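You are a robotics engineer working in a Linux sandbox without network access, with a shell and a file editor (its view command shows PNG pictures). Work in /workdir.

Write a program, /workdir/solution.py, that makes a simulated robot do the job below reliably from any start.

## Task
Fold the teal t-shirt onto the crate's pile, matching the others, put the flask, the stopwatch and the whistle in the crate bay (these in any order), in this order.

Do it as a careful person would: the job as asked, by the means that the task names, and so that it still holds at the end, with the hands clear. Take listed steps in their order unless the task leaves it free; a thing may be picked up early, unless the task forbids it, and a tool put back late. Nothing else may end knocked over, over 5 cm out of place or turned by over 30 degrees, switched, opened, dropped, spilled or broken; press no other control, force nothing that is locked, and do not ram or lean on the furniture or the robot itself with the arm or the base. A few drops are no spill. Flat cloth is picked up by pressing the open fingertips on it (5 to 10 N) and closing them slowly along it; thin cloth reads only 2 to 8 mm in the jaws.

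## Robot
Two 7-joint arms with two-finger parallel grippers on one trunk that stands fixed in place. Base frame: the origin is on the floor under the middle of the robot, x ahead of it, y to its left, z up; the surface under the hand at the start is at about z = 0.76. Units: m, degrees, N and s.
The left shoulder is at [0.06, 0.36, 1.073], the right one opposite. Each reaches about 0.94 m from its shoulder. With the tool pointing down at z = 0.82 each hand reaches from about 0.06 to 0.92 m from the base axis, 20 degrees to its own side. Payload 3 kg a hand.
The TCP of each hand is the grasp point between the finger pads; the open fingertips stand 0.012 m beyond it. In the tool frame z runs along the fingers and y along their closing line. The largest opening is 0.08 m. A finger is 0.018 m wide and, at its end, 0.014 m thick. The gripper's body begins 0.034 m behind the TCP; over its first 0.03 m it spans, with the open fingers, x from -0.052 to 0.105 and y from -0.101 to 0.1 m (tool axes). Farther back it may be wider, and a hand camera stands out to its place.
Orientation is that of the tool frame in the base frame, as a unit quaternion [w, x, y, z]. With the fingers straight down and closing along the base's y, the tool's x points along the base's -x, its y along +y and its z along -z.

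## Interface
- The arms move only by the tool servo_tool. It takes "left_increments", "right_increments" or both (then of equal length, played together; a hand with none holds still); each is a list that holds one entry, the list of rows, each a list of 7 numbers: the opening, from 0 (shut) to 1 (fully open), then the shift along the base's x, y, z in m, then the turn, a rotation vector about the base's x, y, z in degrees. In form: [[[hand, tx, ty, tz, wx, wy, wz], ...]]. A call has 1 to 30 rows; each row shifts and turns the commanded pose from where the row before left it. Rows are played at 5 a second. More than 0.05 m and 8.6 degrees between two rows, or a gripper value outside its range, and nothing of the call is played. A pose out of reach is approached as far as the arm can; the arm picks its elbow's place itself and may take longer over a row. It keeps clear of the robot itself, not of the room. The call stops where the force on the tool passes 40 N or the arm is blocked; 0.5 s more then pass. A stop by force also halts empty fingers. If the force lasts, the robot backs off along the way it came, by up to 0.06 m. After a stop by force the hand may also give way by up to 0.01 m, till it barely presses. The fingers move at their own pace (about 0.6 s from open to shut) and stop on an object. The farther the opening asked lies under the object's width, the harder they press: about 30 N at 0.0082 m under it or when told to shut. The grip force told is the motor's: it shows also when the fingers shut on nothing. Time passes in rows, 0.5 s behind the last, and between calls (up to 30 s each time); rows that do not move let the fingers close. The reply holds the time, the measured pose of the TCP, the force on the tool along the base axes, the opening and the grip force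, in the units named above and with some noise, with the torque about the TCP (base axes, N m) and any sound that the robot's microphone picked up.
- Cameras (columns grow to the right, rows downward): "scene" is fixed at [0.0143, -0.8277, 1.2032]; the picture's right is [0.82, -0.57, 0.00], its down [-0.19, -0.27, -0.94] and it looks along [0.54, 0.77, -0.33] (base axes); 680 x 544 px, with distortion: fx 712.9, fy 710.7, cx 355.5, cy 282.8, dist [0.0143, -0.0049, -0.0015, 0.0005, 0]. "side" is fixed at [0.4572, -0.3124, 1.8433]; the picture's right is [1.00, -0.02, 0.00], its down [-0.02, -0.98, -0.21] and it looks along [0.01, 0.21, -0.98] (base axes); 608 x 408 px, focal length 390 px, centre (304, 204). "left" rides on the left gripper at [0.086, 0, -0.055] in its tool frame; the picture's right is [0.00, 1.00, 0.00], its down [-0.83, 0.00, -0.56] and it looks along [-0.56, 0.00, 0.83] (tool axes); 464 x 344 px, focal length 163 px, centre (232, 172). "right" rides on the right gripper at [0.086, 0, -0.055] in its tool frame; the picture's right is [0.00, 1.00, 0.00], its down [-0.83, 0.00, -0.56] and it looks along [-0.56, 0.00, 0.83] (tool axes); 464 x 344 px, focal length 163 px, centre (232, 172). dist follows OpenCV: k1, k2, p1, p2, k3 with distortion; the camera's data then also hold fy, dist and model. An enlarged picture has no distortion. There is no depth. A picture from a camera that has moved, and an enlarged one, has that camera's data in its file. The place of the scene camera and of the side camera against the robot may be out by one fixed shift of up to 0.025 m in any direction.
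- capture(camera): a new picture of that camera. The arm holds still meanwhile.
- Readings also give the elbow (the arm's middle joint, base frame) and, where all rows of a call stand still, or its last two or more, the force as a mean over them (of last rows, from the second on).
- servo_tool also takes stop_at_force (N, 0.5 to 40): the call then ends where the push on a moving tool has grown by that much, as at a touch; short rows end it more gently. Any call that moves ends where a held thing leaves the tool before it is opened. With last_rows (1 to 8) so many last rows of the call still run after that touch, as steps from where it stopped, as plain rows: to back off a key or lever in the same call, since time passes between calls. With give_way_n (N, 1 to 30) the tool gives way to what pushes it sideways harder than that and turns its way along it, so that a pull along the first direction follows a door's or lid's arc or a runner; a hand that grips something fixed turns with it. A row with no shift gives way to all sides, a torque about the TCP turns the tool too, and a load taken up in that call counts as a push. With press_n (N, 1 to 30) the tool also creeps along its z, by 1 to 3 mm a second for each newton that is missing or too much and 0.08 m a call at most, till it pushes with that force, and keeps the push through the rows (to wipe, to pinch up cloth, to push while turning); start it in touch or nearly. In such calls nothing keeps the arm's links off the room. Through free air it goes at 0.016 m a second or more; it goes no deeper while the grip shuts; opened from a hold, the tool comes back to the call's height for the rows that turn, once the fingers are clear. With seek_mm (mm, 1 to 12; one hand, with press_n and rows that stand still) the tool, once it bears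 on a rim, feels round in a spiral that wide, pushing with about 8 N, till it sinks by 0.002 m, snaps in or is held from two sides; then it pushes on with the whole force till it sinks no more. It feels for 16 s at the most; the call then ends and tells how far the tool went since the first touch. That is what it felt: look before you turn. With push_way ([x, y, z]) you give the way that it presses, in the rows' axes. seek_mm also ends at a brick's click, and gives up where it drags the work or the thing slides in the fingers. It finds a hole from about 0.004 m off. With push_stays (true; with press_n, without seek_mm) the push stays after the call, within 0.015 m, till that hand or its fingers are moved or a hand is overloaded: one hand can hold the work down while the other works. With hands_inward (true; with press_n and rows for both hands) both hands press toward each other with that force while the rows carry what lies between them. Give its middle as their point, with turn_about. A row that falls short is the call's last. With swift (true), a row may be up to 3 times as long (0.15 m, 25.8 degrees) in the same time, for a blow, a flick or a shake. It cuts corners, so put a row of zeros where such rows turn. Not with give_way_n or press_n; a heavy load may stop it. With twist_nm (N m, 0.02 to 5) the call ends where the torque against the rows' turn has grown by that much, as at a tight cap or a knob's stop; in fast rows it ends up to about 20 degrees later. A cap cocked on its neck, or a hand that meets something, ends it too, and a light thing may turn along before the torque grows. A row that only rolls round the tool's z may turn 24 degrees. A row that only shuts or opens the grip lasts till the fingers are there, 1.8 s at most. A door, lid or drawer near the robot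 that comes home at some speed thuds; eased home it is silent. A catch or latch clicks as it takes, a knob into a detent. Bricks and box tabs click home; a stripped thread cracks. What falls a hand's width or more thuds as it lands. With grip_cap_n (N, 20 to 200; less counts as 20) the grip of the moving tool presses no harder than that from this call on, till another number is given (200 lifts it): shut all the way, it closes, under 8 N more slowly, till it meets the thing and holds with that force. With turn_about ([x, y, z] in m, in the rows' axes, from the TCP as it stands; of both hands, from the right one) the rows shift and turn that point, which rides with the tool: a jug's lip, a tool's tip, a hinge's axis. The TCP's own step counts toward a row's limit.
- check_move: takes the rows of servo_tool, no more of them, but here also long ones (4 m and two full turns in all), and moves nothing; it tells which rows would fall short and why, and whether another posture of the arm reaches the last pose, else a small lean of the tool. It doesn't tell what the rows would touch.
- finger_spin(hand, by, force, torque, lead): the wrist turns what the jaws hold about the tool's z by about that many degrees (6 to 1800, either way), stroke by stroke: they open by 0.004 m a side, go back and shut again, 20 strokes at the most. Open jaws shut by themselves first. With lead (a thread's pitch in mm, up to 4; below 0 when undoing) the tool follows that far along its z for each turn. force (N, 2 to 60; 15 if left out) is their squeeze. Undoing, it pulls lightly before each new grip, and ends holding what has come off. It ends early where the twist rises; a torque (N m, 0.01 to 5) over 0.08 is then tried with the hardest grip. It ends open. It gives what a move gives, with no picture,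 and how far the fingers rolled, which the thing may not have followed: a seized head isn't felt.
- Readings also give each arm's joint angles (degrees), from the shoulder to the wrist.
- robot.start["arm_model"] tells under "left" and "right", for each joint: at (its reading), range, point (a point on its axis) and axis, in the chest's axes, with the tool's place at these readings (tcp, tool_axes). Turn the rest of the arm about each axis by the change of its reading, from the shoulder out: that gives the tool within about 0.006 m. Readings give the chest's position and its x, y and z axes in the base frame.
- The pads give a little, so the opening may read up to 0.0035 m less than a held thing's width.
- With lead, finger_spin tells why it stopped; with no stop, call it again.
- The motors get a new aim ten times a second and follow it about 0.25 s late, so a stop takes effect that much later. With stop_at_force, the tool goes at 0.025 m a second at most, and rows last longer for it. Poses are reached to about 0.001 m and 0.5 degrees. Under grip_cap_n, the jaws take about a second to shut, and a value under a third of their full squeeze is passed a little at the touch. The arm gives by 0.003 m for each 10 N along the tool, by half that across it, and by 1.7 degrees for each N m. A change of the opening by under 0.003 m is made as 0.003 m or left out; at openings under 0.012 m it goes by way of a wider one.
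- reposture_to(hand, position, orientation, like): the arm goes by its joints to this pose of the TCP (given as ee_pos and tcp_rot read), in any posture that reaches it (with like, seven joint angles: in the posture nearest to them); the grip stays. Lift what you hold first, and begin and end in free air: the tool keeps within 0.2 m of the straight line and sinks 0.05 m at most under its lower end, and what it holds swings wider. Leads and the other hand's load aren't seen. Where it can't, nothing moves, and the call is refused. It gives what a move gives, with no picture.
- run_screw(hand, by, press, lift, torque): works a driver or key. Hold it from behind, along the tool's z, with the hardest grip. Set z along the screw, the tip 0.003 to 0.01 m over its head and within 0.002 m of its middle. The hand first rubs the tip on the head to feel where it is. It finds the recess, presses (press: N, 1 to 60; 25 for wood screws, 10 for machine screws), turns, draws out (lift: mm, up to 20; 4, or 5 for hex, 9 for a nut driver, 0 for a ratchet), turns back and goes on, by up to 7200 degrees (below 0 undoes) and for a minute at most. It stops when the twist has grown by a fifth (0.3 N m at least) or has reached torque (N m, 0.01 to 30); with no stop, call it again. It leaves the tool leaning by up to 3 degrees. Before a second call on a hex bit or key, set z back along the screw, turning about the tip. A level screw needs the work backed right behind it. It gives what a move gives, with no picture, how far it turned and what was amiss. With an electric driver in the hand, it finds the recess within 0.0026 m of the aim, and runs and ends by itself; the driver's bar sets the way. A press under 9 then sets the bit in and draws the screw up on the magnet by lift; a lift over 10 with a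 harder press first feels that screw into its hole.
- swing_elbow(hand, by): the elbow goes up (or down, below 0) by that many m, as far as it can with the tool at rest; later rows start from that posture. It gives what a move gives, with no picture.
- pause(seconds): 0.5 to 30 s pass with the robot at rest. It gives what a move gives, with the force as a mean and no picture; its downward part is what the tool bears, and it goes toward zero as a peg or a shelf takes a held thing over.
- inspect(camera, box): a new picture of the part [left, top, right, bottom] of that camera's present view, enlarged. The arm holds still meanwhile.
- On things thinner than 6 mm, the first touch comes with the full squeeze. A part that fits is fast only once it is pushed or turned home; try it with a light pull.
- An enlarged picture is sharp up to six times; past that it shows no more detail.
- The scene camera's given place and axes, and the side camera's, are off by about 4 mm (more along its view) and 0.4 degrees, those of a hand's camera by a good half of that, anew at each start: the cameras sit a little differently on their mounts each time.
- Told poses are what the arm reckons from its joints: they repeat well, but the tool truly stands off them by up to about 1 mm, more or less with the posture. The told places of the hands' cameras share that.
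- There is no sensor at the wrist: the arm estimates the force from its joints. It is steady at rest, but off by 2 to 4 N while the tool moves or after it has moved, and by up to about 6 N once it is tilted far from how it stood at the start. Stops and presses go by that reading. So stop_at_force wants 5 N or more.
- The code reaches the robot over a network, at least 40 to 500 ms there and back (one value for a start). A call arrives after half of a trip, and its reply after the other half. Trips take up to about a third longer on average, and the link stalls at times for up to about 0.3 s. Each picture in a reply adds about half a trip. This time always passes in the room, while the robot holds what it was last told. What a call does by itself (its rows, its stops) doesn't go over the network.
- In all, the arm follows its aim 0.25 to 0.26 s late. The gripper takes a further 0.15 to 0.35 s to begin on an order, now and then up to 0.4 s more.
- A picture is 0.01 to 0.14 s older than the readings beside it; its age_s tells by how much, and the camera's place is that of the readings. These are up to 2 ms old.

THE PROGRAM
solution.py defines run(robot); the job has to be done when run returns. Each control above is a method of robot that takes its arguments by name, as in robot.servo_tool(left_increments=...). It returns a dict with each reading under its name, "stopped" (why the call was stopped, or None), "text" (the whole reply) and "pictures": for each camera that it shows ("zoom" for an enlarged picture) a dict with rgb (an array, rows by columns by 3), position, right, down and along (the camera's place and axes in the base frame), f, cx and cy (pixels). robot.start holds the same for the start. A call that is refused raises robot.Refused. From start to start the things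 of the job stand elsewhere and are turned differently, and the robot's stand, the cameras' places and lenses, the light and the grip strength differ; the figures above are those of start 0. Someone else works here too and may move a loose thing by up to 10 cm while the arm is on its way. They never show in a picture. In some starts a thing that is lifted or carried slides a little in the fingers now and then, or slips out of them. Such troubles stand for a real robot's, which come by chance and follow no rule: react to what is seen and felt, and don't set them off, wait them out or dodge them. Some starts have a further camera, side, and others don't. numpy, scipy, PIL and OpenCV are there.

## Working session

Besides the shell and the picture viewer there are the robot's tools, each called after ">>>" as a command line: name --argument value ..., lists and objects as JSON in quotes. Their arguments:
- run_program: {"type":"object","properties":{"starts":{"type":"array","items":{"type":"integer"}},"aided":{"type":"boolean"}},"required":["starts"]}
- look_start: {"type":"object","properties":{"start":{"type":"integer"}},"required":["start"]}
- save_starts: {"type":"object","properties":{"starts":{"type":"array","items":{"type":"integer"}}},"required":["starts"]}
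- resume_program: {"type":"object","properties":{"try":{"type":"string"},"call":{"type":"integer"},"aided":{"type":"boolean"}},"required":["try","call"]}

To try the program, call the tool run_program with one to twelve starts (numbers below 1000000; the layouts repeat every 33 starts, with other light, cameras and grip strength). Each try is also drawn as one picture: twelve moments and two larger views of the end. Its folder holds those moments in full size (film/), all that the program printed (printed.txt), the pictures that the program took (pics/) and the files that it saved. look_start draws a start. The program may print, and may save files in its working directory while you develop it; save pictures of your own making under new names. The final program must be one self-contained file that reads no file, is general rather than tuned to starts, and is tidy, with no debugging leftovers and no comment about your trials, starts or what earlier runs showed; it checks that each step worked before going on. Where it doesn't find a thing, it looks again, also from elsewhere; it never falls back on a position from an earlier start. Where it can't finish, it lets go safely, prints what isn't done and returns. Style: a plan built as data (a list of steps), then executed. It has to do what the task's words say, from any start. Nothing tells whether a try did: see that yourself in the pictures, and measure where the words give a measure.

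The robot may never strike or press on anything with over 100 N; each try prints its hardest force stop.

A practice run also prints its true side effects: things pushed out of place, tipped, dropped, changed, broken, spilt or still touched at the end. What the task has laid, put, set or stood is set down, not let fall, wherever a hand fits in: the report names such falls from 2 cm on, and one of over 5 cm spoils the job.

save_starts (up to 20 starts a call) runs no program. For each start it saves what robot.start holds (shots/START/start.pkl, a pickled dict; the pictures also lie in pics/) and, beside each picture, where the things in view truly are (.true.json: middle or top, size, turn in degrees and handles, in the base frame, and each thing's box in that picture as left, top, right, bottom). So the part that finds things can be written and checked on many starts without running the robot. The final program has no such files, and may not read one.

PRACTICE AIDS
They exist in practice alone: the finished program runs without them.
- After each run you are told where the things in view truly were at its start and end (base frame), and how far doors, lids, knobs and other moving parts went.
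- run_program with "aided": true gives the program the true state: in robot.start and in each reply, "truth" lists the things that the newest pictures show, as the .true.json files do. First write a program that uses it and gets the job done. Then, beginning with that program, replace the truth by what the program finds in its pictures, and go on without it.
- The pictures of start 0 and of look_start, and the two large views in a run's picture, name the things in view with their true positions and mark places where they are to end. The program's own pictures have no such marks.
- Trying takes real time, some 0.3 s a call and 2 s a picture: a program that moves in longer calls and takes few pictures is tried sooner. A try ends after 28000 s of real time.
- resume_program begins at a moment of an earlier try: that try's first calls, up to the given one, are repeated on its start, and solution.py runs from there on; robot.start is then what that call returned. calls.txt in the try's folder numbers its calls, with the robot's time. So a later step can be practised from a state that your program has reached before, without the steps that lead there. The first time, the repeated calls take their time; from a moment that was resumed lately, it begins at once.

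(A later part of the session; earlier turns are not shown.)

```bash
cd /workdir; cat src/g_pile.py; cat dev/wrap.py dev/f3.py dev/mk.sh
```

```text
class Job(Shirt):
    """Lays the folded shirt on the pile, drawing the crate within reach for that."""

    home = None

    def crate_shift(self):
        """The least shift of the crate that brings the far edge of its pile within reach of both hands."""
        x, y = self.edge.local(self.bay.origin)

        def lack(dy):
            return x + PILE_AHEAD + 0.12 - self.farthest(lambda far: self.pair(far, y + dy, 1.05, 0.085, 12, 0.82), high=0.7)
        for dy in np.arange(0, -0.185, -0.02):
            if lack(dy) <= 0:
                return np.array([0.0, dy])
        if lack(-0.18) < 0.03:
            return np.array([-0.015, -0.18])
        return np.array([-np.clip(lack(-0.32) + 0.005, 0.0, x - 0.055), -0.32])

    def push_piece(self, dy):
        """Slides the folded shirt sideways under the open fingertips."""
        x, y = self.shirt.middle + [0.0, -0.07]
        self.travel({'right': self.hold('right', x, y, 0.86, grip=1.0)})
        self.go({'right': self.hold('right', x, y, 0.79, grip=1.0, level=True), 'step': 0.03})
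        self.send({'right': [[1, 0, 0, 0, 0, 0, 0]] * 4 + [[1, *(dy / 12 * self.edge.y), 0, 0, 0, 0]] * 12}, press_n=4)
        self.aim['right'][:3] = self.place('right')
        self.go({'right': self.at('right', z=0.88)})
        self.see(x, y + 0.07 + dy, 0.778)

    def slide_crate(self, *stops):
        """Takes the bay's left wall and leads the crate through these frames."""
        def on_wall(frame, z, grip):
            return reach('left', frame.world(-0.015, 0.137), z, frame.yaw - 180, grip, True, lean=10 * frame.x)
        self.travel({'left': on_wall(self.bay, 1.0, 0.4)}, clear=1.0)
        if not self.go({'left': on_wall(self.bay, 0.803, 0.4), 'step': 0.03}):
            self.go({'left': self.at('left', grip=0.0), 'rows': 3})
            if self.width('left') > 0.002:
                self.go(*({'left': on_wall(frame, 0.803, 0.0), 'step': 0.018} for frame in stops))
                self.bay = Frame(self.place('left'), self.aim['left'][3] + 180).moved(0.015, -0.137)
        self.go({'left': self.at('left', grip=0.4), 'rows': 4}, {'left': self.at('left', grip=0.4, z=1.0)})
        self.find_bay()

    def draw_crate(self):
        dx, dy = self.crate_shift()
        room = self.edge.local(self.bay.origin)[1] + dy - 0.152
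        for _ in range(2):
            if self.shirt.left > room:
                self.push_piece(room - self.shirt.left - 0.008)
        if dy:
            self.home = self.bay
            self.slide_crate(self.home.moved(0, dy), self.home.moved(dx, dy))
            self.see(*self.shirt.middle, 0.778)

    def return_crate(self):
        """Slides the crate home, leaving no less room in front of it than there was."""
        if not self.home:
            return
        corners = np.array([[-0.056, -0.056, 0.344], [-0.14, 0.14, 0.0]])
        for attempt in range(4):
            off = self.home.local(self.bay.world(*corners)) - corners.T
            if np.linalg.norm(off, axis=1).max() < 0.035 and off[:2, 0].min() > -0.006 * (1 + attempt):
                return
            if attempt < 3:
                goal = self.home.moved(0.012, 0.0, 2.0)
                self.slide_crate(goal.moved(0, goal.local(self.bay.origin)[1]), goal)
        raise Trouble('the crate is not back in its place')

    def lay_on_pile(self):
        """Lifts the folded shirt by its fold, and lays it from the pile's far edge to its near edge."""
        left, right = self.shirt.sides(self.shirt.near + 0.03, 0.015)
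        half, y = max(0.08, (left - right) / 2 - 0.022), (left + right) / 2
        x = self.take_pair(lambda y: self.shirt.ends(y)[0] + 0.008, y, half, 0.62, 0.785, 9)
        pile = Frame(self.edge.local(self.bay.world(PILE_AHEAD, 0.004)), wrap(self.bay.yaw - self.edge.yaw))

        def over(ahead, z, step=0.03):
            return self.pair(*pile.world(ahead, 0.0), z, half, 12, 0.82, pile.yaw, step=step)
        far = self.farthest(lambda ahead: over(ahead, 1.055), -0.1, 0.132)
        self.carry(*(self.pair(x + ahead, y, z, half, 12, 0.82, step=0.03) for ahead, z in ((0.02, 0.86), (0.08, 0.97), (0.1, 1.08))),
                   over(far, 1.08), over(far, 1.05, 0.02), over(far - 0.015, 1.015, 0.015), over(-0.053, 0.89, 0.025), over(-0.108, 0.838, 0.02))
        self.let_go(HANDS)
        self.look(self.bay.world(PILE_AHEAD, 0), z=1.15)


PLAN = [
    ('find the crate', Job.survey),
    ('spread the shirt front down', Job.spread),
    ('fold in its sides', Job.fold_sides),
    ('fold it in half', Job.fold_in_half),
    ('draw the crate within reach', Job.draw_crate),
    ('lay the shirt on the pile', Job.lay_on_pile),
    ('put the crate back', Job.return_crate),
    ('put the flask in the bay', Job.stow, 'flask'),
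    ('put the stopwatch in the bay', Job.stow, 'stopwatch'),
    ('put the whistle in the bay', Job.stow, 'whistle'),
]


# ---- development wrapper: logging and pictures only
import os, time, pickle, traceback
T0 = time.time(); LOG = open('log.txt', 'w'); NOW = {'t': 0.0, 'n': 0}
START = os.getcwd().split('start')[-1].split('_')[0]
def log(*a): print('%5.0f %5.1f' % (time.time() - T0, NOW['t']), *a, file=LOG, flush=True)
def r3(v): return np.round(np.asarray(v, float), 3).tolist()
def ortho(pic, c, half, res, z, yaw):
    n = int(round(2 * half / res)); a = (np.arange(n) - n / 2) * res
    A, Bb = np.meshgrid(-a, -a, indexing='ij'); cs, sn = np.cos(np.radians(yaw)), np.sin(np.radians(yaw))
    d = np.stack([c[0] + cs * A - sn * Bb, c[1] + sn * A + cs * Bb, np.full_like(A, z)], -1) - pic['position']
    w = np.maximum(d @ pic['along'], 1e-3)
    im = cv2.remap(np.ascontiguousarray(pic['rgb'][:, :, ::-1]), (pic['cx'] - .5 + pic['f'] * (d @ pic['right']) / w).astype('f4'), (pic['cy'] - .5 + pic['f'] * (d @ pic['down']) / w).astype('f4'), cv2.INTER_CUBIC)
    for g in np.arange(-.3, .31, .1):
        for k in np.arange(-.3, .31, .1): cv2.drawMarker(im, (int(n / 2 + g / res), int(n / 2 + k / res)), (0, 0, 255), cv2.MARKER_CROSS, 4)
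    return im
def _wrap(cls, name, after=None, quiet=False):
    f = getattr(cls, name)
    def g(self, *a, **k):
        if not quiet: log('>', name, *[r3(v) if isinstance(v, (np.ndarray, float)) else v for v in a if not isinstance(v, (View, Frame, dict)) and not callable(v)])
        NOW.setdefault('stack', []).append(name)
        try: r = f(self, *a, **k)
        except Exception as e:
            log('  !', name, repr(e)); 
            if not isinstance(e, Trouble): log(traceback.format_exc())
            raise
        finally: NOW['stack'].pop()
        if after: after(self, r, *a, **k)
        return r
    setattr(cls, name, g)
def _sent(s, st, rows, **o):
    NOW['t'] = s.reading['time_s']
    log('   ', len(next(iter(rows.values()))), st or '', *['%s %s w%.4f f%s j3 %.0f' % (h[0], r3(s.place(h)), s.width(h), s.reading[h + '_force'], s.reading[h + '_joint angles'][2]) for h in rows])
def _went(s, st, *legs, **o):
    if st: log('STOPPED', st, {h: [round(float(slack(h, l[h])), 3) for l in legs if h in l] for h in HANDS}, [l[:200] for l in s.reading['text'].split('\n') if not l.startswith(('left_', 'right_', 'chest', 'time_s', 'truth', 'left joints', 'right joints'))][:2])
def _looked(s, v, xy, *a, **k):
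    tag = (NOW['stack'] or ['top'])[-1] if (NOW['stack'] or ['top'])[-1] != 'see' else NOW['stack'][-2]
    NOW['n'] += 1; cloth = 'see' in NOW['stack']
    pickle.dump({'pic': v.camera, 'xy': xy, 'bay': s.bay and (s.bay.origin, s.bay.yaw), 'edge': s.edge and (s.edge.origin, s.edge.yaw)}, open('%02d_%s.pkl' % (NOW['n'], tag), 'wb'))
    half = 0.36 if cloth else 0.26
    im = ortho(v.camera, xy, half, half / 240, 0.765 if cloth else 0.8, s.bay.yaw if s.bay else 0)
    cv2.putText(im, '%s %s' % (START, tag), (4, 22), 0, 0.8, (0, 0, 255), 2); cv2.imwrite('v%02d_%s.png' % (NOW['n'], tag), im)
_u = Room.untwist
def _untwist(s, h):
    j = s.reading[h + '_joint angles']; t = s.reading['time_s']; _u(s, h)
    if s.reading['time_s'] != t: log('untwist', h, j, '->', s.reading[h + '_joint angles'], 'dur %.1f' % (s.reading['time_s'] - t), s.reading['stopped'])
    elif abs(j[2]) > 18 and s.aim[h][2] > 0.95: log('untwist refused', h, j)
Room.untwist = _untwist
_wrap(Arms, 'send', _sent, True); _wrap(Room, 'go', _went, True); _wrap(Room, 'look', _looked, True)
_wrap(Arms, 'pinch', lambda s, r, hands, *a, **k: log('PINCH', *['%s w%.4f z%.4f lean%s yaw%.0f' % (h, s.width(h), s.place(h)[2], s.aim[h][4:6].round(), s.aim[h][3]) for h in hands]), True)
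_wrap(Room, 'survey', lambda s, r: log('bay', r3(s.bay.origin), r3(s.bay.yaw), 'edge', r3(s.bay.local(s.edge.origin)), r3(s.edge.yaw)))
_wrap(Room, 'find_bay', lambda s, r: log('bay', r3(s.bay.origin), r3(s.bay.yaw)))
_wrap(Gear, 'spot', lambda s, r, n, *a: log('spot', n, r and (r3(r[0]), r[1] and round(r[1]))), True)
for n in ('stow', 'search', 'set_down'): _wrap(Gear, n)
_wrap(Gear, 'pick', lambda s, r, *a: log('picked', r))
for n in ('take_sleeves', 'spread_front_up', 'spread_front_down', 'bring_back', 'fold_sides', 'tuck', 'hitch', 'fold_in_half', 'folding_place'):
    _wrap(Shirt, n, lambda s, r, *a, n=n, **k: r is not None and log('=', n, r))
for n in ('crate_shift', 'push_piece', 'slide_crate', 'draw_crate', 'return_crate', 'lay_on_pile'):
    _wrap(Job, n, lambda s, r, *a, n=n, **k: r is not None and log('=', n, r))
_wrap(Cloth, 'fold_over')
def _seen(s, o, *a, **k):
    log('SEEN x', r3([o.near, o.far]), 'y', r3([o.left, o.right]), 'sides', [np.round(o.sides(x) * 1000).astype(int).tolist() for x in np.linspace(o.near + 0.03, o.far - 0.03, 5)], 'print', len(o.printed), r3(o.printed.mean(0)) if len(o.printed) else '')
_wrap(Cloth, 'see', _seen, True)
def play(j, steps):
    for text, f, *a in steps:
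        try: getattr(j, f.__name__)(*a)
        except Exception as e:
            log('FAILED', text, repr(e), traceback.format_exc()); print('failed', text); return
def resumed(robot, pkl, z=0.768, yaws=(0, 0)):
    d = pickle.load(open(pkl, 'rb')); j = Job(robot); j.bay = Frame(*d['bay']); j.edge = Frame(*d['edge'])
    for h, y in zip(HANDS, yaws): j.settle_aim(h, [j.at(h, yaw=y, grip=0.0 if j.width(h) < 0.016 else min(1, j.width(h) / 0.08))])
    j.shirt = find_shirt(View(d['pic']), j.edge, j.bay, j.edge.local(d['xy']), z); NOW['stack'] = []; NOW['n'] = 50
    return j
def variant():
    q = open('/workdir/tmp/queue').read().split(); open('/workdir/tmp/queue', 'w').write(' '.join(q[1:])); log('VARIANT', q[0]); return q[0]
def snap(j, cam, tag, box=None):
    p = (j.robot.inspect(camera=cam, box=box)['pictures']['zoom'] if box else j.robot.capture(camera=cam)['pictures'][cam]); NOW['n'] += 1
    cv2.imwrite('s%02d_%s.png' % (NOW['n'], tag), p['rgb'][:, :, ::-1])
def spread(self):
    for attempt in range(2):
        if (self.spread_front_up(attempt == 0) or attempt) and self.spread_front_down(): return
    raise Trouble('not flat')
Job.spread = spread
def run(robot):
    play(Job(robot), PLAN)
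#!/bin/sh
cd /workdir; cat src/[a-g]_*.py dev/wrap.py "$@" > solution.py; python3 -c "import ast;ast.parse(open('solution.py').read())"
```

```bash
cd /workdir; cat src/b_vision.py
```

```text
class Frame:
    """A frame on the table: x leads away from the robot's side, y to the left."""

    def __init__(self, origin, yaw):
        self.origin, self.yaw = np.array(origin[:2], float), float(yaw)
        self.x, self.y = direction(yaw), direction(yaw + 90)

    def world(self, x, y):
        return self.origin + np.multiply.outer(x, self.x) + np.multiply.outer(y, self.y)

    def local(self, xy):
        d = np.asarray(xy, float)[..., :2] - self.origin
        return np.stack([d @ self.x, d @ self.y], -1)

    def moved(self, x, y, turn=0.0):
        return Frame(self.world(x, y), self.yaw + turn)


class View:
    """A picture of a hand camera, taken with the fingers open."""

    def __init__(self, picture, wood=None):
        self.camera = picture
        self.rgb = cv2.GaussianBlur(picture['rgb'].astype(np.float32), (0, 0), 0.6) + 1.0
        rows, columns = np.indices(self.rgb.shape[:2]) + 0.5
        across, down = (columns - picture['cx']) / picture['f'], (rows - picture['cy']) / picture['f']
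        self.clear = (down < 0.24) | ((abs(across) < 0.33) & (down < 0.8))
        self.light = np.log(self.rgb.mean(-1))
        self.channels = r, g, b = np.moveaxis(self.rgb, -1, 0)
        woody = self.clear & (r > 1.1 * b) & (g > 0.75 * r) & (g < 1.05 * r) & (r >= np.median(r))
        self.wood = np.median(self.rgb[woody if woody.any() else self.clear], 0) if wood is None else wood

    def pixel(self, xy, z):
        c = self.camera
        d = np.concatenate([xy, np.broadcast_to(z, xy.shape[:-1])[..., None]], -1) - c['position']
        depth = np.maximum(d @ c['along'], 1e-3)
        return np.stack([c['cx'] + c['f'] * (d @ c['right']) / depth, c['cy'] + c['f'] * (d @ c['down']) / depth], -1) - 0.5

    def sample(self, image, xy, z, outside=0.0):
        """The image's values at these points of the level z."""
        at = self.pixel(xy, z)
        return ndimage.map_coordinates(image.astype(np.float32), [at[..., 1], at[..., 0]], order=1, cval=outside)

    def teal(self):
        r, g, b = self.channels
        return ((g + b) / 2 - r > 0.08 * (g + b) + 3) & (b < 1.3 * g + 4) & (b > 0.7 * g) & self.clear

    def orange(self):
        r, g, b = self.channels
        return (r / g > 1.5 * self.wood[0] / self.wood[1]) & (r > 2.2 * b) & (r > 0.3 * self.wood[0]) & self.clear

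    def yellow(self, most_blue):
        r, g, b = self.channels / self.wood[:, None, None]
        return (g > 0.7 * r) & (g < 1.1 * r) & (b < most_blue * g) & (g > 0.5) & self.clear

    def white(self, least_blue):
        r, _, b = self.channels / self.wood[:, None, None]
        return (b > least_blue) & (b > 1.15 * r) & self.clear

    def patches(self, mask, z, centre, radius, cell=0.002, least=2):
        """The patches of a mask on the level z near a place, largest first, each as an array of points."""
        steps = np.arange(-radius, radius, cell)
        grid = centre + np.stack(np.meshgrid(steps, steps, indexing='ij'), -1)
        level = ndimage.binary_fill_holes(self.sample(mask, grid, z) > 0.5)
        labels, count = ndimage.label(ndimage.binary_opening(level, iterations=least))
        return sorted((grid[labels == k + 1] for k in range(count)), key=len, reverse=True)


def rectangle(points):
    """Frame at the middle of the smallest rectangle round the points, and that rectangle's sides."""
    centre, sides, angle = cv2.minAreaRect(points.astype(np.float32))
    return Frame(centre, angle), np.array(sides)


def rim_score(view, frame, shifts):
    """How well the crate's light rim shows if its bay lies at the frame, moved by each of the shifts."""
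    near, far, side = -0.053, 0.341, 0.137
    lines = [((near, -side), (near, side), BAY_RIM), ((-near, -side), (-near, side), BAY_RIM), ((far, -side), (far, side), LOW_RIM)]
    for y in (-side, side):
        lines += [((near, y), (-near, y), BAY_RIM), ((0.08, y), (far, y), LOW_RIM)]
    total = []
    for a, b, z in lines:
        a, b = frame.world(*a), frame.world(*b)
        points = np.linspace(a, b, int(np.linalg.norm(b - a) / 0.012)) + shifts[:, None]
        aside = 0.0055 * direction(heading(b - a) + 90)
        on, left, right = (view.sample(view.light, points + k * aside, z, np.nan) for k in (0, 1, -1))
        total.append(np.nan_to_num(np.clip(on - (left + right) / 2, -0.2, 0.2)))
    return np.concatenate(total, 1).mean(1)


def fit_crate(view, guess):
    """The bay's frame near a guess, and its score."""
    for span, step, turns in ((0.036, 0.004, range(-9, 10, 3)), (0.005, 0.001, np.arange(-2, 2.1, 0.5))):
        steps = np.arange(-span, span + 1e-6, step)
        shifts = np.stack(np.meshgrid(steps, steps), -1).reshape(-1, 2)
        frames = [guess.moved(0.15, 0, turn).moved(-0.15, 0) for turn in turns]
        scores = np.array([rim_score(view, frame, shifts) for frame in frames])
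        i, k = np.unravel_index(scores.argmax(), scores.shape)
        guess = Frame(frames[i].origin + shifts[k], frames[i].yaw)
    return guess, scores.max()


def find_crate(view, centre, radius, known=None):
    """The bay's frame and its score, from the teal patches that could be the pile; None if no rim shows."""
    guesses = [known] if known else []
    for patch in view.patches(view.teal(), PILE_TOP, centre, radius, 0.004)[:4]:
        if 0.03 < len(patch) * 0.004 ** 2 < 0.1:
            frame = rectangle(patch)[0]
            guesses += [frame.moved(0, 0, turn).moved(-PILE_AHEAD, 0) for turn in (0, 90, 180, 270)]
    fits = [fit_crate(view, g) for g in guesses if g.x @ (g.origin - [0.06, 0.0]) > 0]
    best = max(fits, key=lambda fit: fit[1], default=(None, 0.0))
    return (Frame(best[0].origin, wrap(best[0].yaw)), best[1]) if best[1] > 0.075 else None


def find_table_edge(view, bay):
    """A frame on the table's near edge, in front of the bay."""
    along, out, best = np.linspace(-0.4, 0.3, 70), np.arange(-0.34, -0.07, 0.002), (0.0, None)
    for turn in np.arange(-8, 8.1, 0.5):
        frame = bay.moved(0, 0, turn)
        grid = frame.world(*np.meshgrid(out, along, indexing='ij'))
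        colours = np.stack([view.sample(np.log(view.rgb[..., k]), grid, TABLE, np.nan) for k in range(3)], -1)
        step = np.percentile(np.nan_to_num(np.linalg.norm(colours[4:] - colours[:-4], axis=-1)), [35, 50, 65], axis=1).mean(0)
        strong = np.flatnonzero(step > 0.6 * step.max())
        inner = strong[strong > strong.max() - 5]
        if step[inner].max() > best[0]:
            best = step[inner].max(), frame.moved(np.average(out[2:-2][inner], weights=step[inner]), 0)
    return best[1] if best[0] > 0.1 else None


def flask_overlap(view, orange, xy, foot):
    """Share of the orange pixels round an upright flask at xy that its body would explain, and the reverse."""
    ring = direction(np.arange(0, 360, 15)).T
    shapes = [np.concatenate([view.pixel(xy + radius * ring, foot + z) for z in levels])
              for radius, levels in ((0.025, (0.0, 0.108)), (0.021, (0.116, FLASK_HEIGHT)))]
    corner = np.maximum(shapes[0].min(0) - 15, 0).astype(int)
    seen = orange[corner[1]:int(max(shapes[0][:, 1].max(), 0)) + 15, corner[0]:int(max(shapes[0][:, 0].max(), 0)) + 15]
    if not seen.any():
        return 0.0
    drawn = np.zeros(seen.shape, np.uint8)
    for shape, value in zip(shapes, (255, 0)):
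        cv2.fillConvexPoly(drawn, cv2.convexHull(np.int32((shape - corner) * 16)), value, cv2.LINE_AA, 4)
    both = (drawn / 255.0)[seen].sum()
    return both / (drawn.sum() / 255.0 + seen.sum() - both)


def find_flask(view, centre, radius):
    """Place of the upright flask; being round, it has no direction."""
    orange, best = ndimage.binary_closing(view.orange(), iterations=2), (0.42, None)
    for patch in view.patches(orange, BOARD + 0.05, centre, radius + 0.05, least=1)[:4]:
        xy = patch.mean(0)
        for span in (0.03, 0.008, 0.002):
            steps = np.linspace(-span, span, 7)
            score, x, y = max((flask_overlap(view, orange, xy + [x, y], BOARD), x, y) for x in steps for y in steps)
            xy = xy + [x, y]
        if score > best[0]:
            best = score, (xy, None)
    return best[1]


def find_stopwatch(view, centre, radius):
    """Middle of the stopwatch's white face, and the direction of its crown."""
    masks = (view.white(blue) for blue in (1.22, 0.95, 1.4))
    for patch in (p for mask in masks for p in view.patches(mask, BOARD + 0.017, centre, radius + 0.03, 0.001, 4)):
        frame, sides = rectangle(patch)
        if 0.04 < sides.min() and sides.max() < 0.064 and 0.7 < len(patch) * 1e-6 / sides.prod() < 0.9:
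            xy, ways = patch.mean(0), direction(np.arange(0, 360, 4)).T
            ring = xy + np.multiply.outer([0.031, 0.033], ways)
            blue = view.sample(np.log(view.rgb[..., 2] / view.rgb[..., 0]), ring, BOARD + 0.01).mean(0)
            grey = np.maximum(blue - ndimage.median_filter(blue, 15, mode='wrap'), 0) ** 2
            return xy, heading(grey @ ways)
    return None


def find_whistle(view, centre, radius):
    """Middle of the whistle's barrel, and the direction of its mouthpiece."""
    cloth = ndimage.binary_fill_holes(view.teal())
    masks = (view.yellow(blue) for blue in (0.62, 0.56, 0.68, 0.5))
    for patch in (p for mask in masks for p in view.patches(mask, BOARD + 0.013, centre, radius + 0.03, 0.001)):
        frame, sides = rectangle(patch)
        if 0.013 < sides.min() < 0.034 and 0.032 < sides.max() < 0.06 and view.sample(cloth, patch, BOARD).mean() < 0.5:
            crowd = (np.linalg.norm(patch[:, None] - patch, axis=-1) < 0.011).sum(1)
            barrel = patch[crowd >= 0.95 * crowd.max()].mean(0)
            along = np.linalg.svd(patch - patch.mean(0), full_matrices=False)[2][0]
            return barrel, heading(along * np.sign(along @ (frame.origin - barrel)))
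    return None


class Outline:
    """The shirt as seen from above: points in the frame of the table's edge."""

    def __init__(self, points, printed):
        self.points, self.printed = points, printed
        (self.near, self.right), (self.far, self.left) = np.percentile(points, [0.2, 99.8], axis=0)
        self.middle = points.mean(0)

    def sides(self, x, band=0.01):
        """Its left and right edge at x."""
        ys = self.points[abs(self.points[:, 0] - np.clip(x, self.near, self.far)) < band, 1]
        return np.percentile(ys, [99.7, 0.3])

    def ends(self, y, band=0.008):
        """Its near and far edge at y."""
        xs = self.points[abs(self.points[:, 1] - np.clip(y, self.right, self.left)) < band, 0]
        return np.percentile(xs, [0.3, 99.7])

    def tip(self, way, depth=0.004):
        """The middle of its outermost part in a direction."""
        out = self.points @ unit(way)
        return self.points[out > out.max() - depth].mean(0)

    def rim(self, place, way, inset):
        """Where a line through the place leaves it in a direction, less the inset."""
        line = Frame(place, heading(way))
        along, aside = line.local(self.points).T
        return line.world(np.percentile(along[abs(aside) < max(0.008, abs(aside).min() + 0.003)], 99.7) - inset, 0.0)

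    def near_flap(self):
        """A place on the flap that sticks out of a heap towards the robot's left."""
        tip = self.tip((-0.72, 0.69))
        return Frame(tip, heading(self.middle - tip)).world(0.023, 0.014)


def find_shirt(view, edge, bay, centre, z):
    """Outline of the largest teal thing on the table outside the crate; centre is given in the edge's frame."""
    steps = np.arange(-0.42, 0.42, 0.002)
    grid = centre + np.stack(np.meshgrid(steps, steps, indexing='ij'), -1)
    world = edge.world(grid[..., 0], grid[..., 1])
    free = (grid[..., 0] > -0.004) & ((abs(bay.local(world) - [0.144, 0.0]) - [0.2, 0.14]).max(-1) > 0.012)
    teal = (view.sample(view.teal(), world, z) > 0.5) & free
    whole = ndimage.binary_fill_holes(ndimage.binary_closing(teal, iterations=3))
    labels = ndimage.label(ndimage.binary_opening(whole, iterations=2))[0]
    light, green = (view.sample(view.rgb[..., k], world, z) for k in (0, 1))
    sizes = np.bincount(labels[teal & (green > 1.45 * light)], minlength=2)[1:]
    if sizes.max() * 0.002 ** 2 < 0.008:
        return None
    shirt = labels == sizes.argmax() + 1
    return Outline(grid[shirt], grid[ndimage.binary_erosion(shirt, iterations=6) & (light > 2.5 * np.median(light[shirt]) + 10)])
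```

```bash
cd /workdir; ls -d runs/020* tries/020* 2>/dev/null | head; ls; d=$(ls -d */*020*29* 2>/dev/null | head -1); echo $d; cat dev/sheet.py
```

```text
runs/020_start0
runs/020_start10
runs/020_start19
runs/020_start27
runs/020_start29
runs/020_start4
dev
pics
runs
shots
solution.py
src
start0
tmp
tools_sheet.py
runs/020_start29
import sys,glob,cv2,numpy as np
# python3 dev/sheet.py RUN width skip-words starts...
run,w,skip=sys.argv[1],int(sys.argv[2]),sys.argv[3].split(',')
rows=[]
for s in sys.argv[4:]:
    fs=[f for f in sorted(glob.glob(f'/workdir/runs/{run}_start{s}/v*.png')) if not any(k and k in f.split('/')[-1] for k in skip)]
    rows.append([cv2.resize(cv2.imread(f),(w,w),interpolation=cv2.INTER_AREA) for f in fs])
n=max(map(len,rows)); out=np.zeros((w*len(rows),w*n,3),np.uint8)
for i,r in enumerate(rows):
    for j,im in enumerate(r): out[i*w:(i+1)*w,j*w:(j+1)*w]=im
cv2.imwrite('/workdir/tmp/a.png',out)
```

```bash
cd /workdir; grep -n "stow" -A60 runs/020_start29/log.txt | cut -c1-230 | head -75; cat dev/layouts.py | head -30
```

```text
120: 2845 266.2 > stow flask
121- 2845 266.2 > find_bay
122- 2848 270.7     4  l [0.532, 0.253, 1.14] w0.0796 f[1.4, -1.4, -0.8] j3 5
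123- 2849 270.7 bay [0.436, 0.261] -0.5
124- 2849 270.7 > search flask
125- 2857 276.0     16  l [0.4, 0.46, 1.15] w0.0796 f[1.0, -2.3, 0.2] j3 -11 r [0.352, 0.26, 1.1] w0.0801 f[1.5, -0.1, -1.4] j3 52
126- 2863 276.0 untwist right [29.8, 40.0, 52.5, 69.9, -25.3, 89.5, 45.9] -> [68.6, 30.0, -7.1, 71.0, 7.5, 85.9, 29.3] dur 2.8 None
127- 2865 276.0 spot flask ([0.323, 0.312], None)
128- 2866 276.0 > pick flask right [0.323, 0.312] None
129- 2869 282.7     3  r [0.323, 0.311, 0.977] w0.0801 f[1.3, -0.1, -0.2] j3 21
130- 2872 282.7 untwist right [53.0, 37.7, 21.1, 80.0, -14.3, 64.9, 31.7] -> [67.9, 36.0, 1.1, 80.2, -1.0, 63.9, 24.7] dur 1.7 None
131- 2874 282.7 spot flask ([0.323, 0.312], None)
132- 2877 287.9     6  r [0.323, 0.312, 0.877] w0.0801 f[1.3, -1.1, 0.4] j3 2
133- 2882 290.5     4  r [0.323, 0.312, 0.877] w0.0478 f[1.3, -0.6, 0.0] j3 2
134- 2887 292.3     4  r [0.324, 0.312, 0.967] w0.0478 f[0.9, -0.7, -2.4] j3 2
135- 2887 292.3 picked 0.877
136- 2887 292.3 > set_down flask right 0.877
137- 2892 294.0     7  r [0.362, 0.329, 0.967] w0.0478 f[1.0, 0.2, -3.2] j3 -1
138- 2892 294.0 STOPPED short of the goal {'left': [], 'right': [0.07, 0.002]} ['right hand out of reach, approached as far as the arm can: row 4 (row 4: the arm would meet the other arm; short by 0.019 m and 7.0 degrees)']
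139- 2895 295.4     6  r [0.362, 0.33, 0.967] w0.0478 f[1.1, 1.1, -3.0] j3 -1
140- 2895 295.4 STOPPED short of the goal {'left': [], 'right': [0.048, 0.002]} ['right hand out of reach, approached as far as the arm can: row 2 (row 2: the arm would meet the other arm; short by 0.016 m and 6.0 degrees)']
141- 2902 298.9     28 stopped in row 13 (right hand): the force on the tool changed by as much as was asked; the commanded pose now lies on the row's line, as far along as the tool got r [0.363, 0.331, 0.923] w0.0478 f[2.5, 0.7, 
142- 2905 300.2     6  r [0.368, 0.332, 0.936] w0.0478 f[0.0, 0.5, -3.6] j3 -1
143- 2905 300.2 STOPPED short of the goal {'left': [], 'right': [0.05, 0.001]} ['right hand out of reach, approached as far as the arm can: row 2 (row 2: the arm would meet the other arm; short by 0.01 m and 4.0 degrees)']
144- 2909 302.3     21 stopped in row 6 (right hand): the force on the tool changed by as much as was asked; the commanded pose now lies on the row's line, as far along as the tool got r [0.368, 0.332, 0.923] w0.0478 f[-1.1, 1.0, 
145- 2913 303.6     5  r [0.369, 0.333, 0.936] w0.0478 f[0.6, -1.5, -3.0] j3 -1
146- 2913 303.6 STOPPED short of the goal {'left': [], 'right': [0.047, 0.002]} ['right hand out of reach, approached as far as the arm can: row 2 (row 2: the arm would meet the other arm; short by 0.016 m and 7.0 degrees)']
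147- 2917 305.7     20 stopped in row 6 (right hand): the force on the tool changed by as much as was asked; the commanded pose now lies on the row's line, as far along as the tool got r [0.369, 0.333, 0.923] w0.0478 f[0.4, -0.3, 
148- 2920 307.0     5  r [0.369, 0.332, 0.935] w0.0478 f[0.1, 1.4, -2.3] j3 -1
149- 2920 307.0 STOPPED short of the goal {'left': [], 'right': [0.046, 0.002]} ['right hand out of reach, approached as far as the arm can: row 2 (row 2: the arm would meet the other arm; short by 0.02 m and 7.0 degrees)']
150- 2926 309.0     20 stopped in row 5 (right hand): the force on the tool changed by as much as was asked; the commanded pose now lies on the row's line, as far along as the tool got r [0.369, 0.332, 0.923] w0.0478 f[0.4, 2.0, -
151- 2929 310.3     5  r [0.369, 0.332, 0.936] w0.0478 f[0.6, -1.2, -4.3] j3 -1
152- 2929 310.3 STOPPED short of the goal {'left': [], 'right': [0.047, 0.0]} ['right hand out of reach, approached as far as the arm can: row 2 (row 2: the arm would meet the other arm; short by 0.017 m and 7.0 degrees)']
153- 2934 312.4     21 stopped in row 6 (right hand): the force on the tool changed by as much as was asked; the commanded pose now lies on the row's line, as far along as the tool got r [0.369, 0.333, 0.923] w0.0478 f[0.8, -0.2, 
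154- 2939 314.8     4  r [0.369, 0.333, 0.923] w0.0558 f[1.5, 0.1, -0.2] j3 -1
155- 2942 316.1     4  r [0.369, 0.333, 0.939] w0.0558 f[1.3, -0.3, -1.0] j3 -1
156- 2942 316.1 STOPPED short of the goal {'left': [], 'right': [0.042, 0.04]} ['right hand out of reach, approached as far as the arm can: row 2 (row 2: the arm would meet the other arm; short by 0.017 m and 0.0 degrees)']
157- 2942 316.1 > find_bay
158- 2944 317.3     19  l [0.4, 0.46, 1.151] w0.0796 f[0.2, -1.8, -2.8] j3 -11 r [0.369, 0.333, 0.94] w0.0558 f[0.7, -0.4, -1.2] j3 -1
159- 2944 317.3 STOPPED short of the goal {'left': [0.171], 'right': [0.043, 0.313]} ['right hand out of reach, approached as far as the arm can: row 1 (row 1: the arm would meet the other arm; short by 0.031 m and 0.0 degrees)']
160- 2949 319.4     19  l [0.4, 0.46, 1.15] w0.0796 f[0.5, -1.9, -2.6] j3 -11 r [0.369, 0.333, 0.94] w0.0558 f[0.8, -0.2, -1.2] j3 -1
161- 2949 319.4 STOPPED short of the goal {'left': [0.07], 'right': [0.042, 0.313]} ['right hand out of reach, approached as far as the arm can: row 1 (row 1: the arm would meet the other arm; short by 0.03 m and 0.0 degrees)']
162- 2954 322.0     4  l [0.4, 0.46, 1.15] w0.0796 f[0.2, -1.8, -2.4] j3 -11 r [0.369, 0.333, 0.939] w0.0619 f[0.7, -0.3, -1.2] j3 -1
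163- 2954 322.0 STOPPED short of the goal {'left': [0.323], 'right': [0.023]} ['right hand out of reach, approached as far as the arm can: row 1 (row 1: the arm would meet the other arm; short by 0.045 m and 3.0 degrees)']
164- 2955 322.0 bay [0.436, 0.261] -0.5
165- 2955 322.0 > search flask
166- 2959 324.5     4  r [0.352, 0.259, 1.1] w0.0797 f[0.7, 0.0, -1.8] j3 7
167- 2962 324.5 spot flask ([0.205, 0.336], None)
168- 2963 324.5 > pick flask right [0.205, 0.336] None
169- 2966 327.2     5  r [0.338, 0.266, 1.09] w0.0797 f[1.0, -1.3, -1.6] j3 6
170- 2966 327.2 STOPPED short of the goal {'left': [], 'right': [0.079]} ['right hand out of reach, approached as far as the arm can: row 1 (row 1: the arm would meet the other arm; short by 0.023 m and 4.0 degrees)']
171- 2969 327.2 spot flask ([0.202, 0.336], None)
172- 2972 329.6     12  r [0.339, 0.266, 1.089] w0.0797 f[0.8, -0.5, -1.7] j3 6
173- 2972 329.6 STOPPED short of the goal {'left': [], 'right': [0.086, 0.089]} ['right hand out of reach, approached as far as the arm can: row 1 (row 1: the arm would meet the other arm; short by 0.025 m and 3.0 degrees)']
174- 2972 329.6 picked None
175- 2975 331.4     4  r [0.339, 0.266, 1.089] w0.0797 f[0.8, -0.4, -1.8] j3 6
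176- 2978 332.5     4  r [0.339, 0.266, 1.094] w0.0797 f[0.4, -1.5, -0.5] j3 6
177- 2978 332.5 STOPPED short of the goal {'left': [], 'right': [0.032, 0.028]} ['right hand out of reach, approached as far as the arm can: row 1 (row 1: the arm would meet the other arm; short by 0.013 m and 0.0 degrees)']
178- 2978 332.5 > find_bay
179- 2986 337.6     17  l [0.533, 0.253, 1.14] w0.0796 f[0.6, -0.7, -1.0] j3 4 r [0.401, -0.499, 1.15] w0.0797 f[1.4, 0.2, -0.3] j3 -35
180- 2992 337.6 untwist right [23.0, -44.1, -34.9, 139.1, -24.0, 80.2, 0.4] -> [-29.7, -35.2, 6.2, 140.4, 3.4, 74.3, -25.8] dur 3.4 None
--
240: 3154 418.7   ! stow Trouble('the flask is not in the bay')
241- 3154 418.7 FAILED put the flask in the bay Trouble('the flask is not in the bay') Traceback (most recent call last):
242-  File "solution.py", line 1084, in play
243-    try: getattr(j, f.__name__)(*a)
244-         ~~~~~~~~~~~~~~~~~~~~~~^^^^
245-  File "solution.py", line 1040, in g
246-    try: r = f(self, *a, **k)
247-             ~^^^^^^^^^^^^^^^
248:  File "solution.py", line 646, in stow
249-    raise Trouble('the %s is not in the bay' % name)
250-<run_path>.Trouble: the flask is not in the bay
251-
L={0:(.636,.21,0),1:(.736,.26,0),2:(.407,.634,45),3:(.736,.31,0),4:(.586,.31,0),5:(.704,-.266,-45),7:(.536,.06,0),8:(.536,.26,0),9:(.487,.21,0),10:(.687,.22,0),11:(.436,.16,0),12:(.636,.66,0),14:(.387,.11,0),15:(.636,.16,0),16:(.686,.26,0),17:(.686,.21,0),18:(.486,.2,0),20:(.436,.06,0),23:(.586,.21,0),24:(.686,.41,0),25:(.74,-.30,-45),26:(.636,.26,0),27:(.386,.01,0),28:(.436,-.14,0),29:(.436,.26,0),32:(.486,.31,0)}
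for a,b in {19:1,21:1,22:1,13:3,6:4,31:8,30:26}.items(): L[a]=L[b]
L=dict(sorted(L.items()))
```

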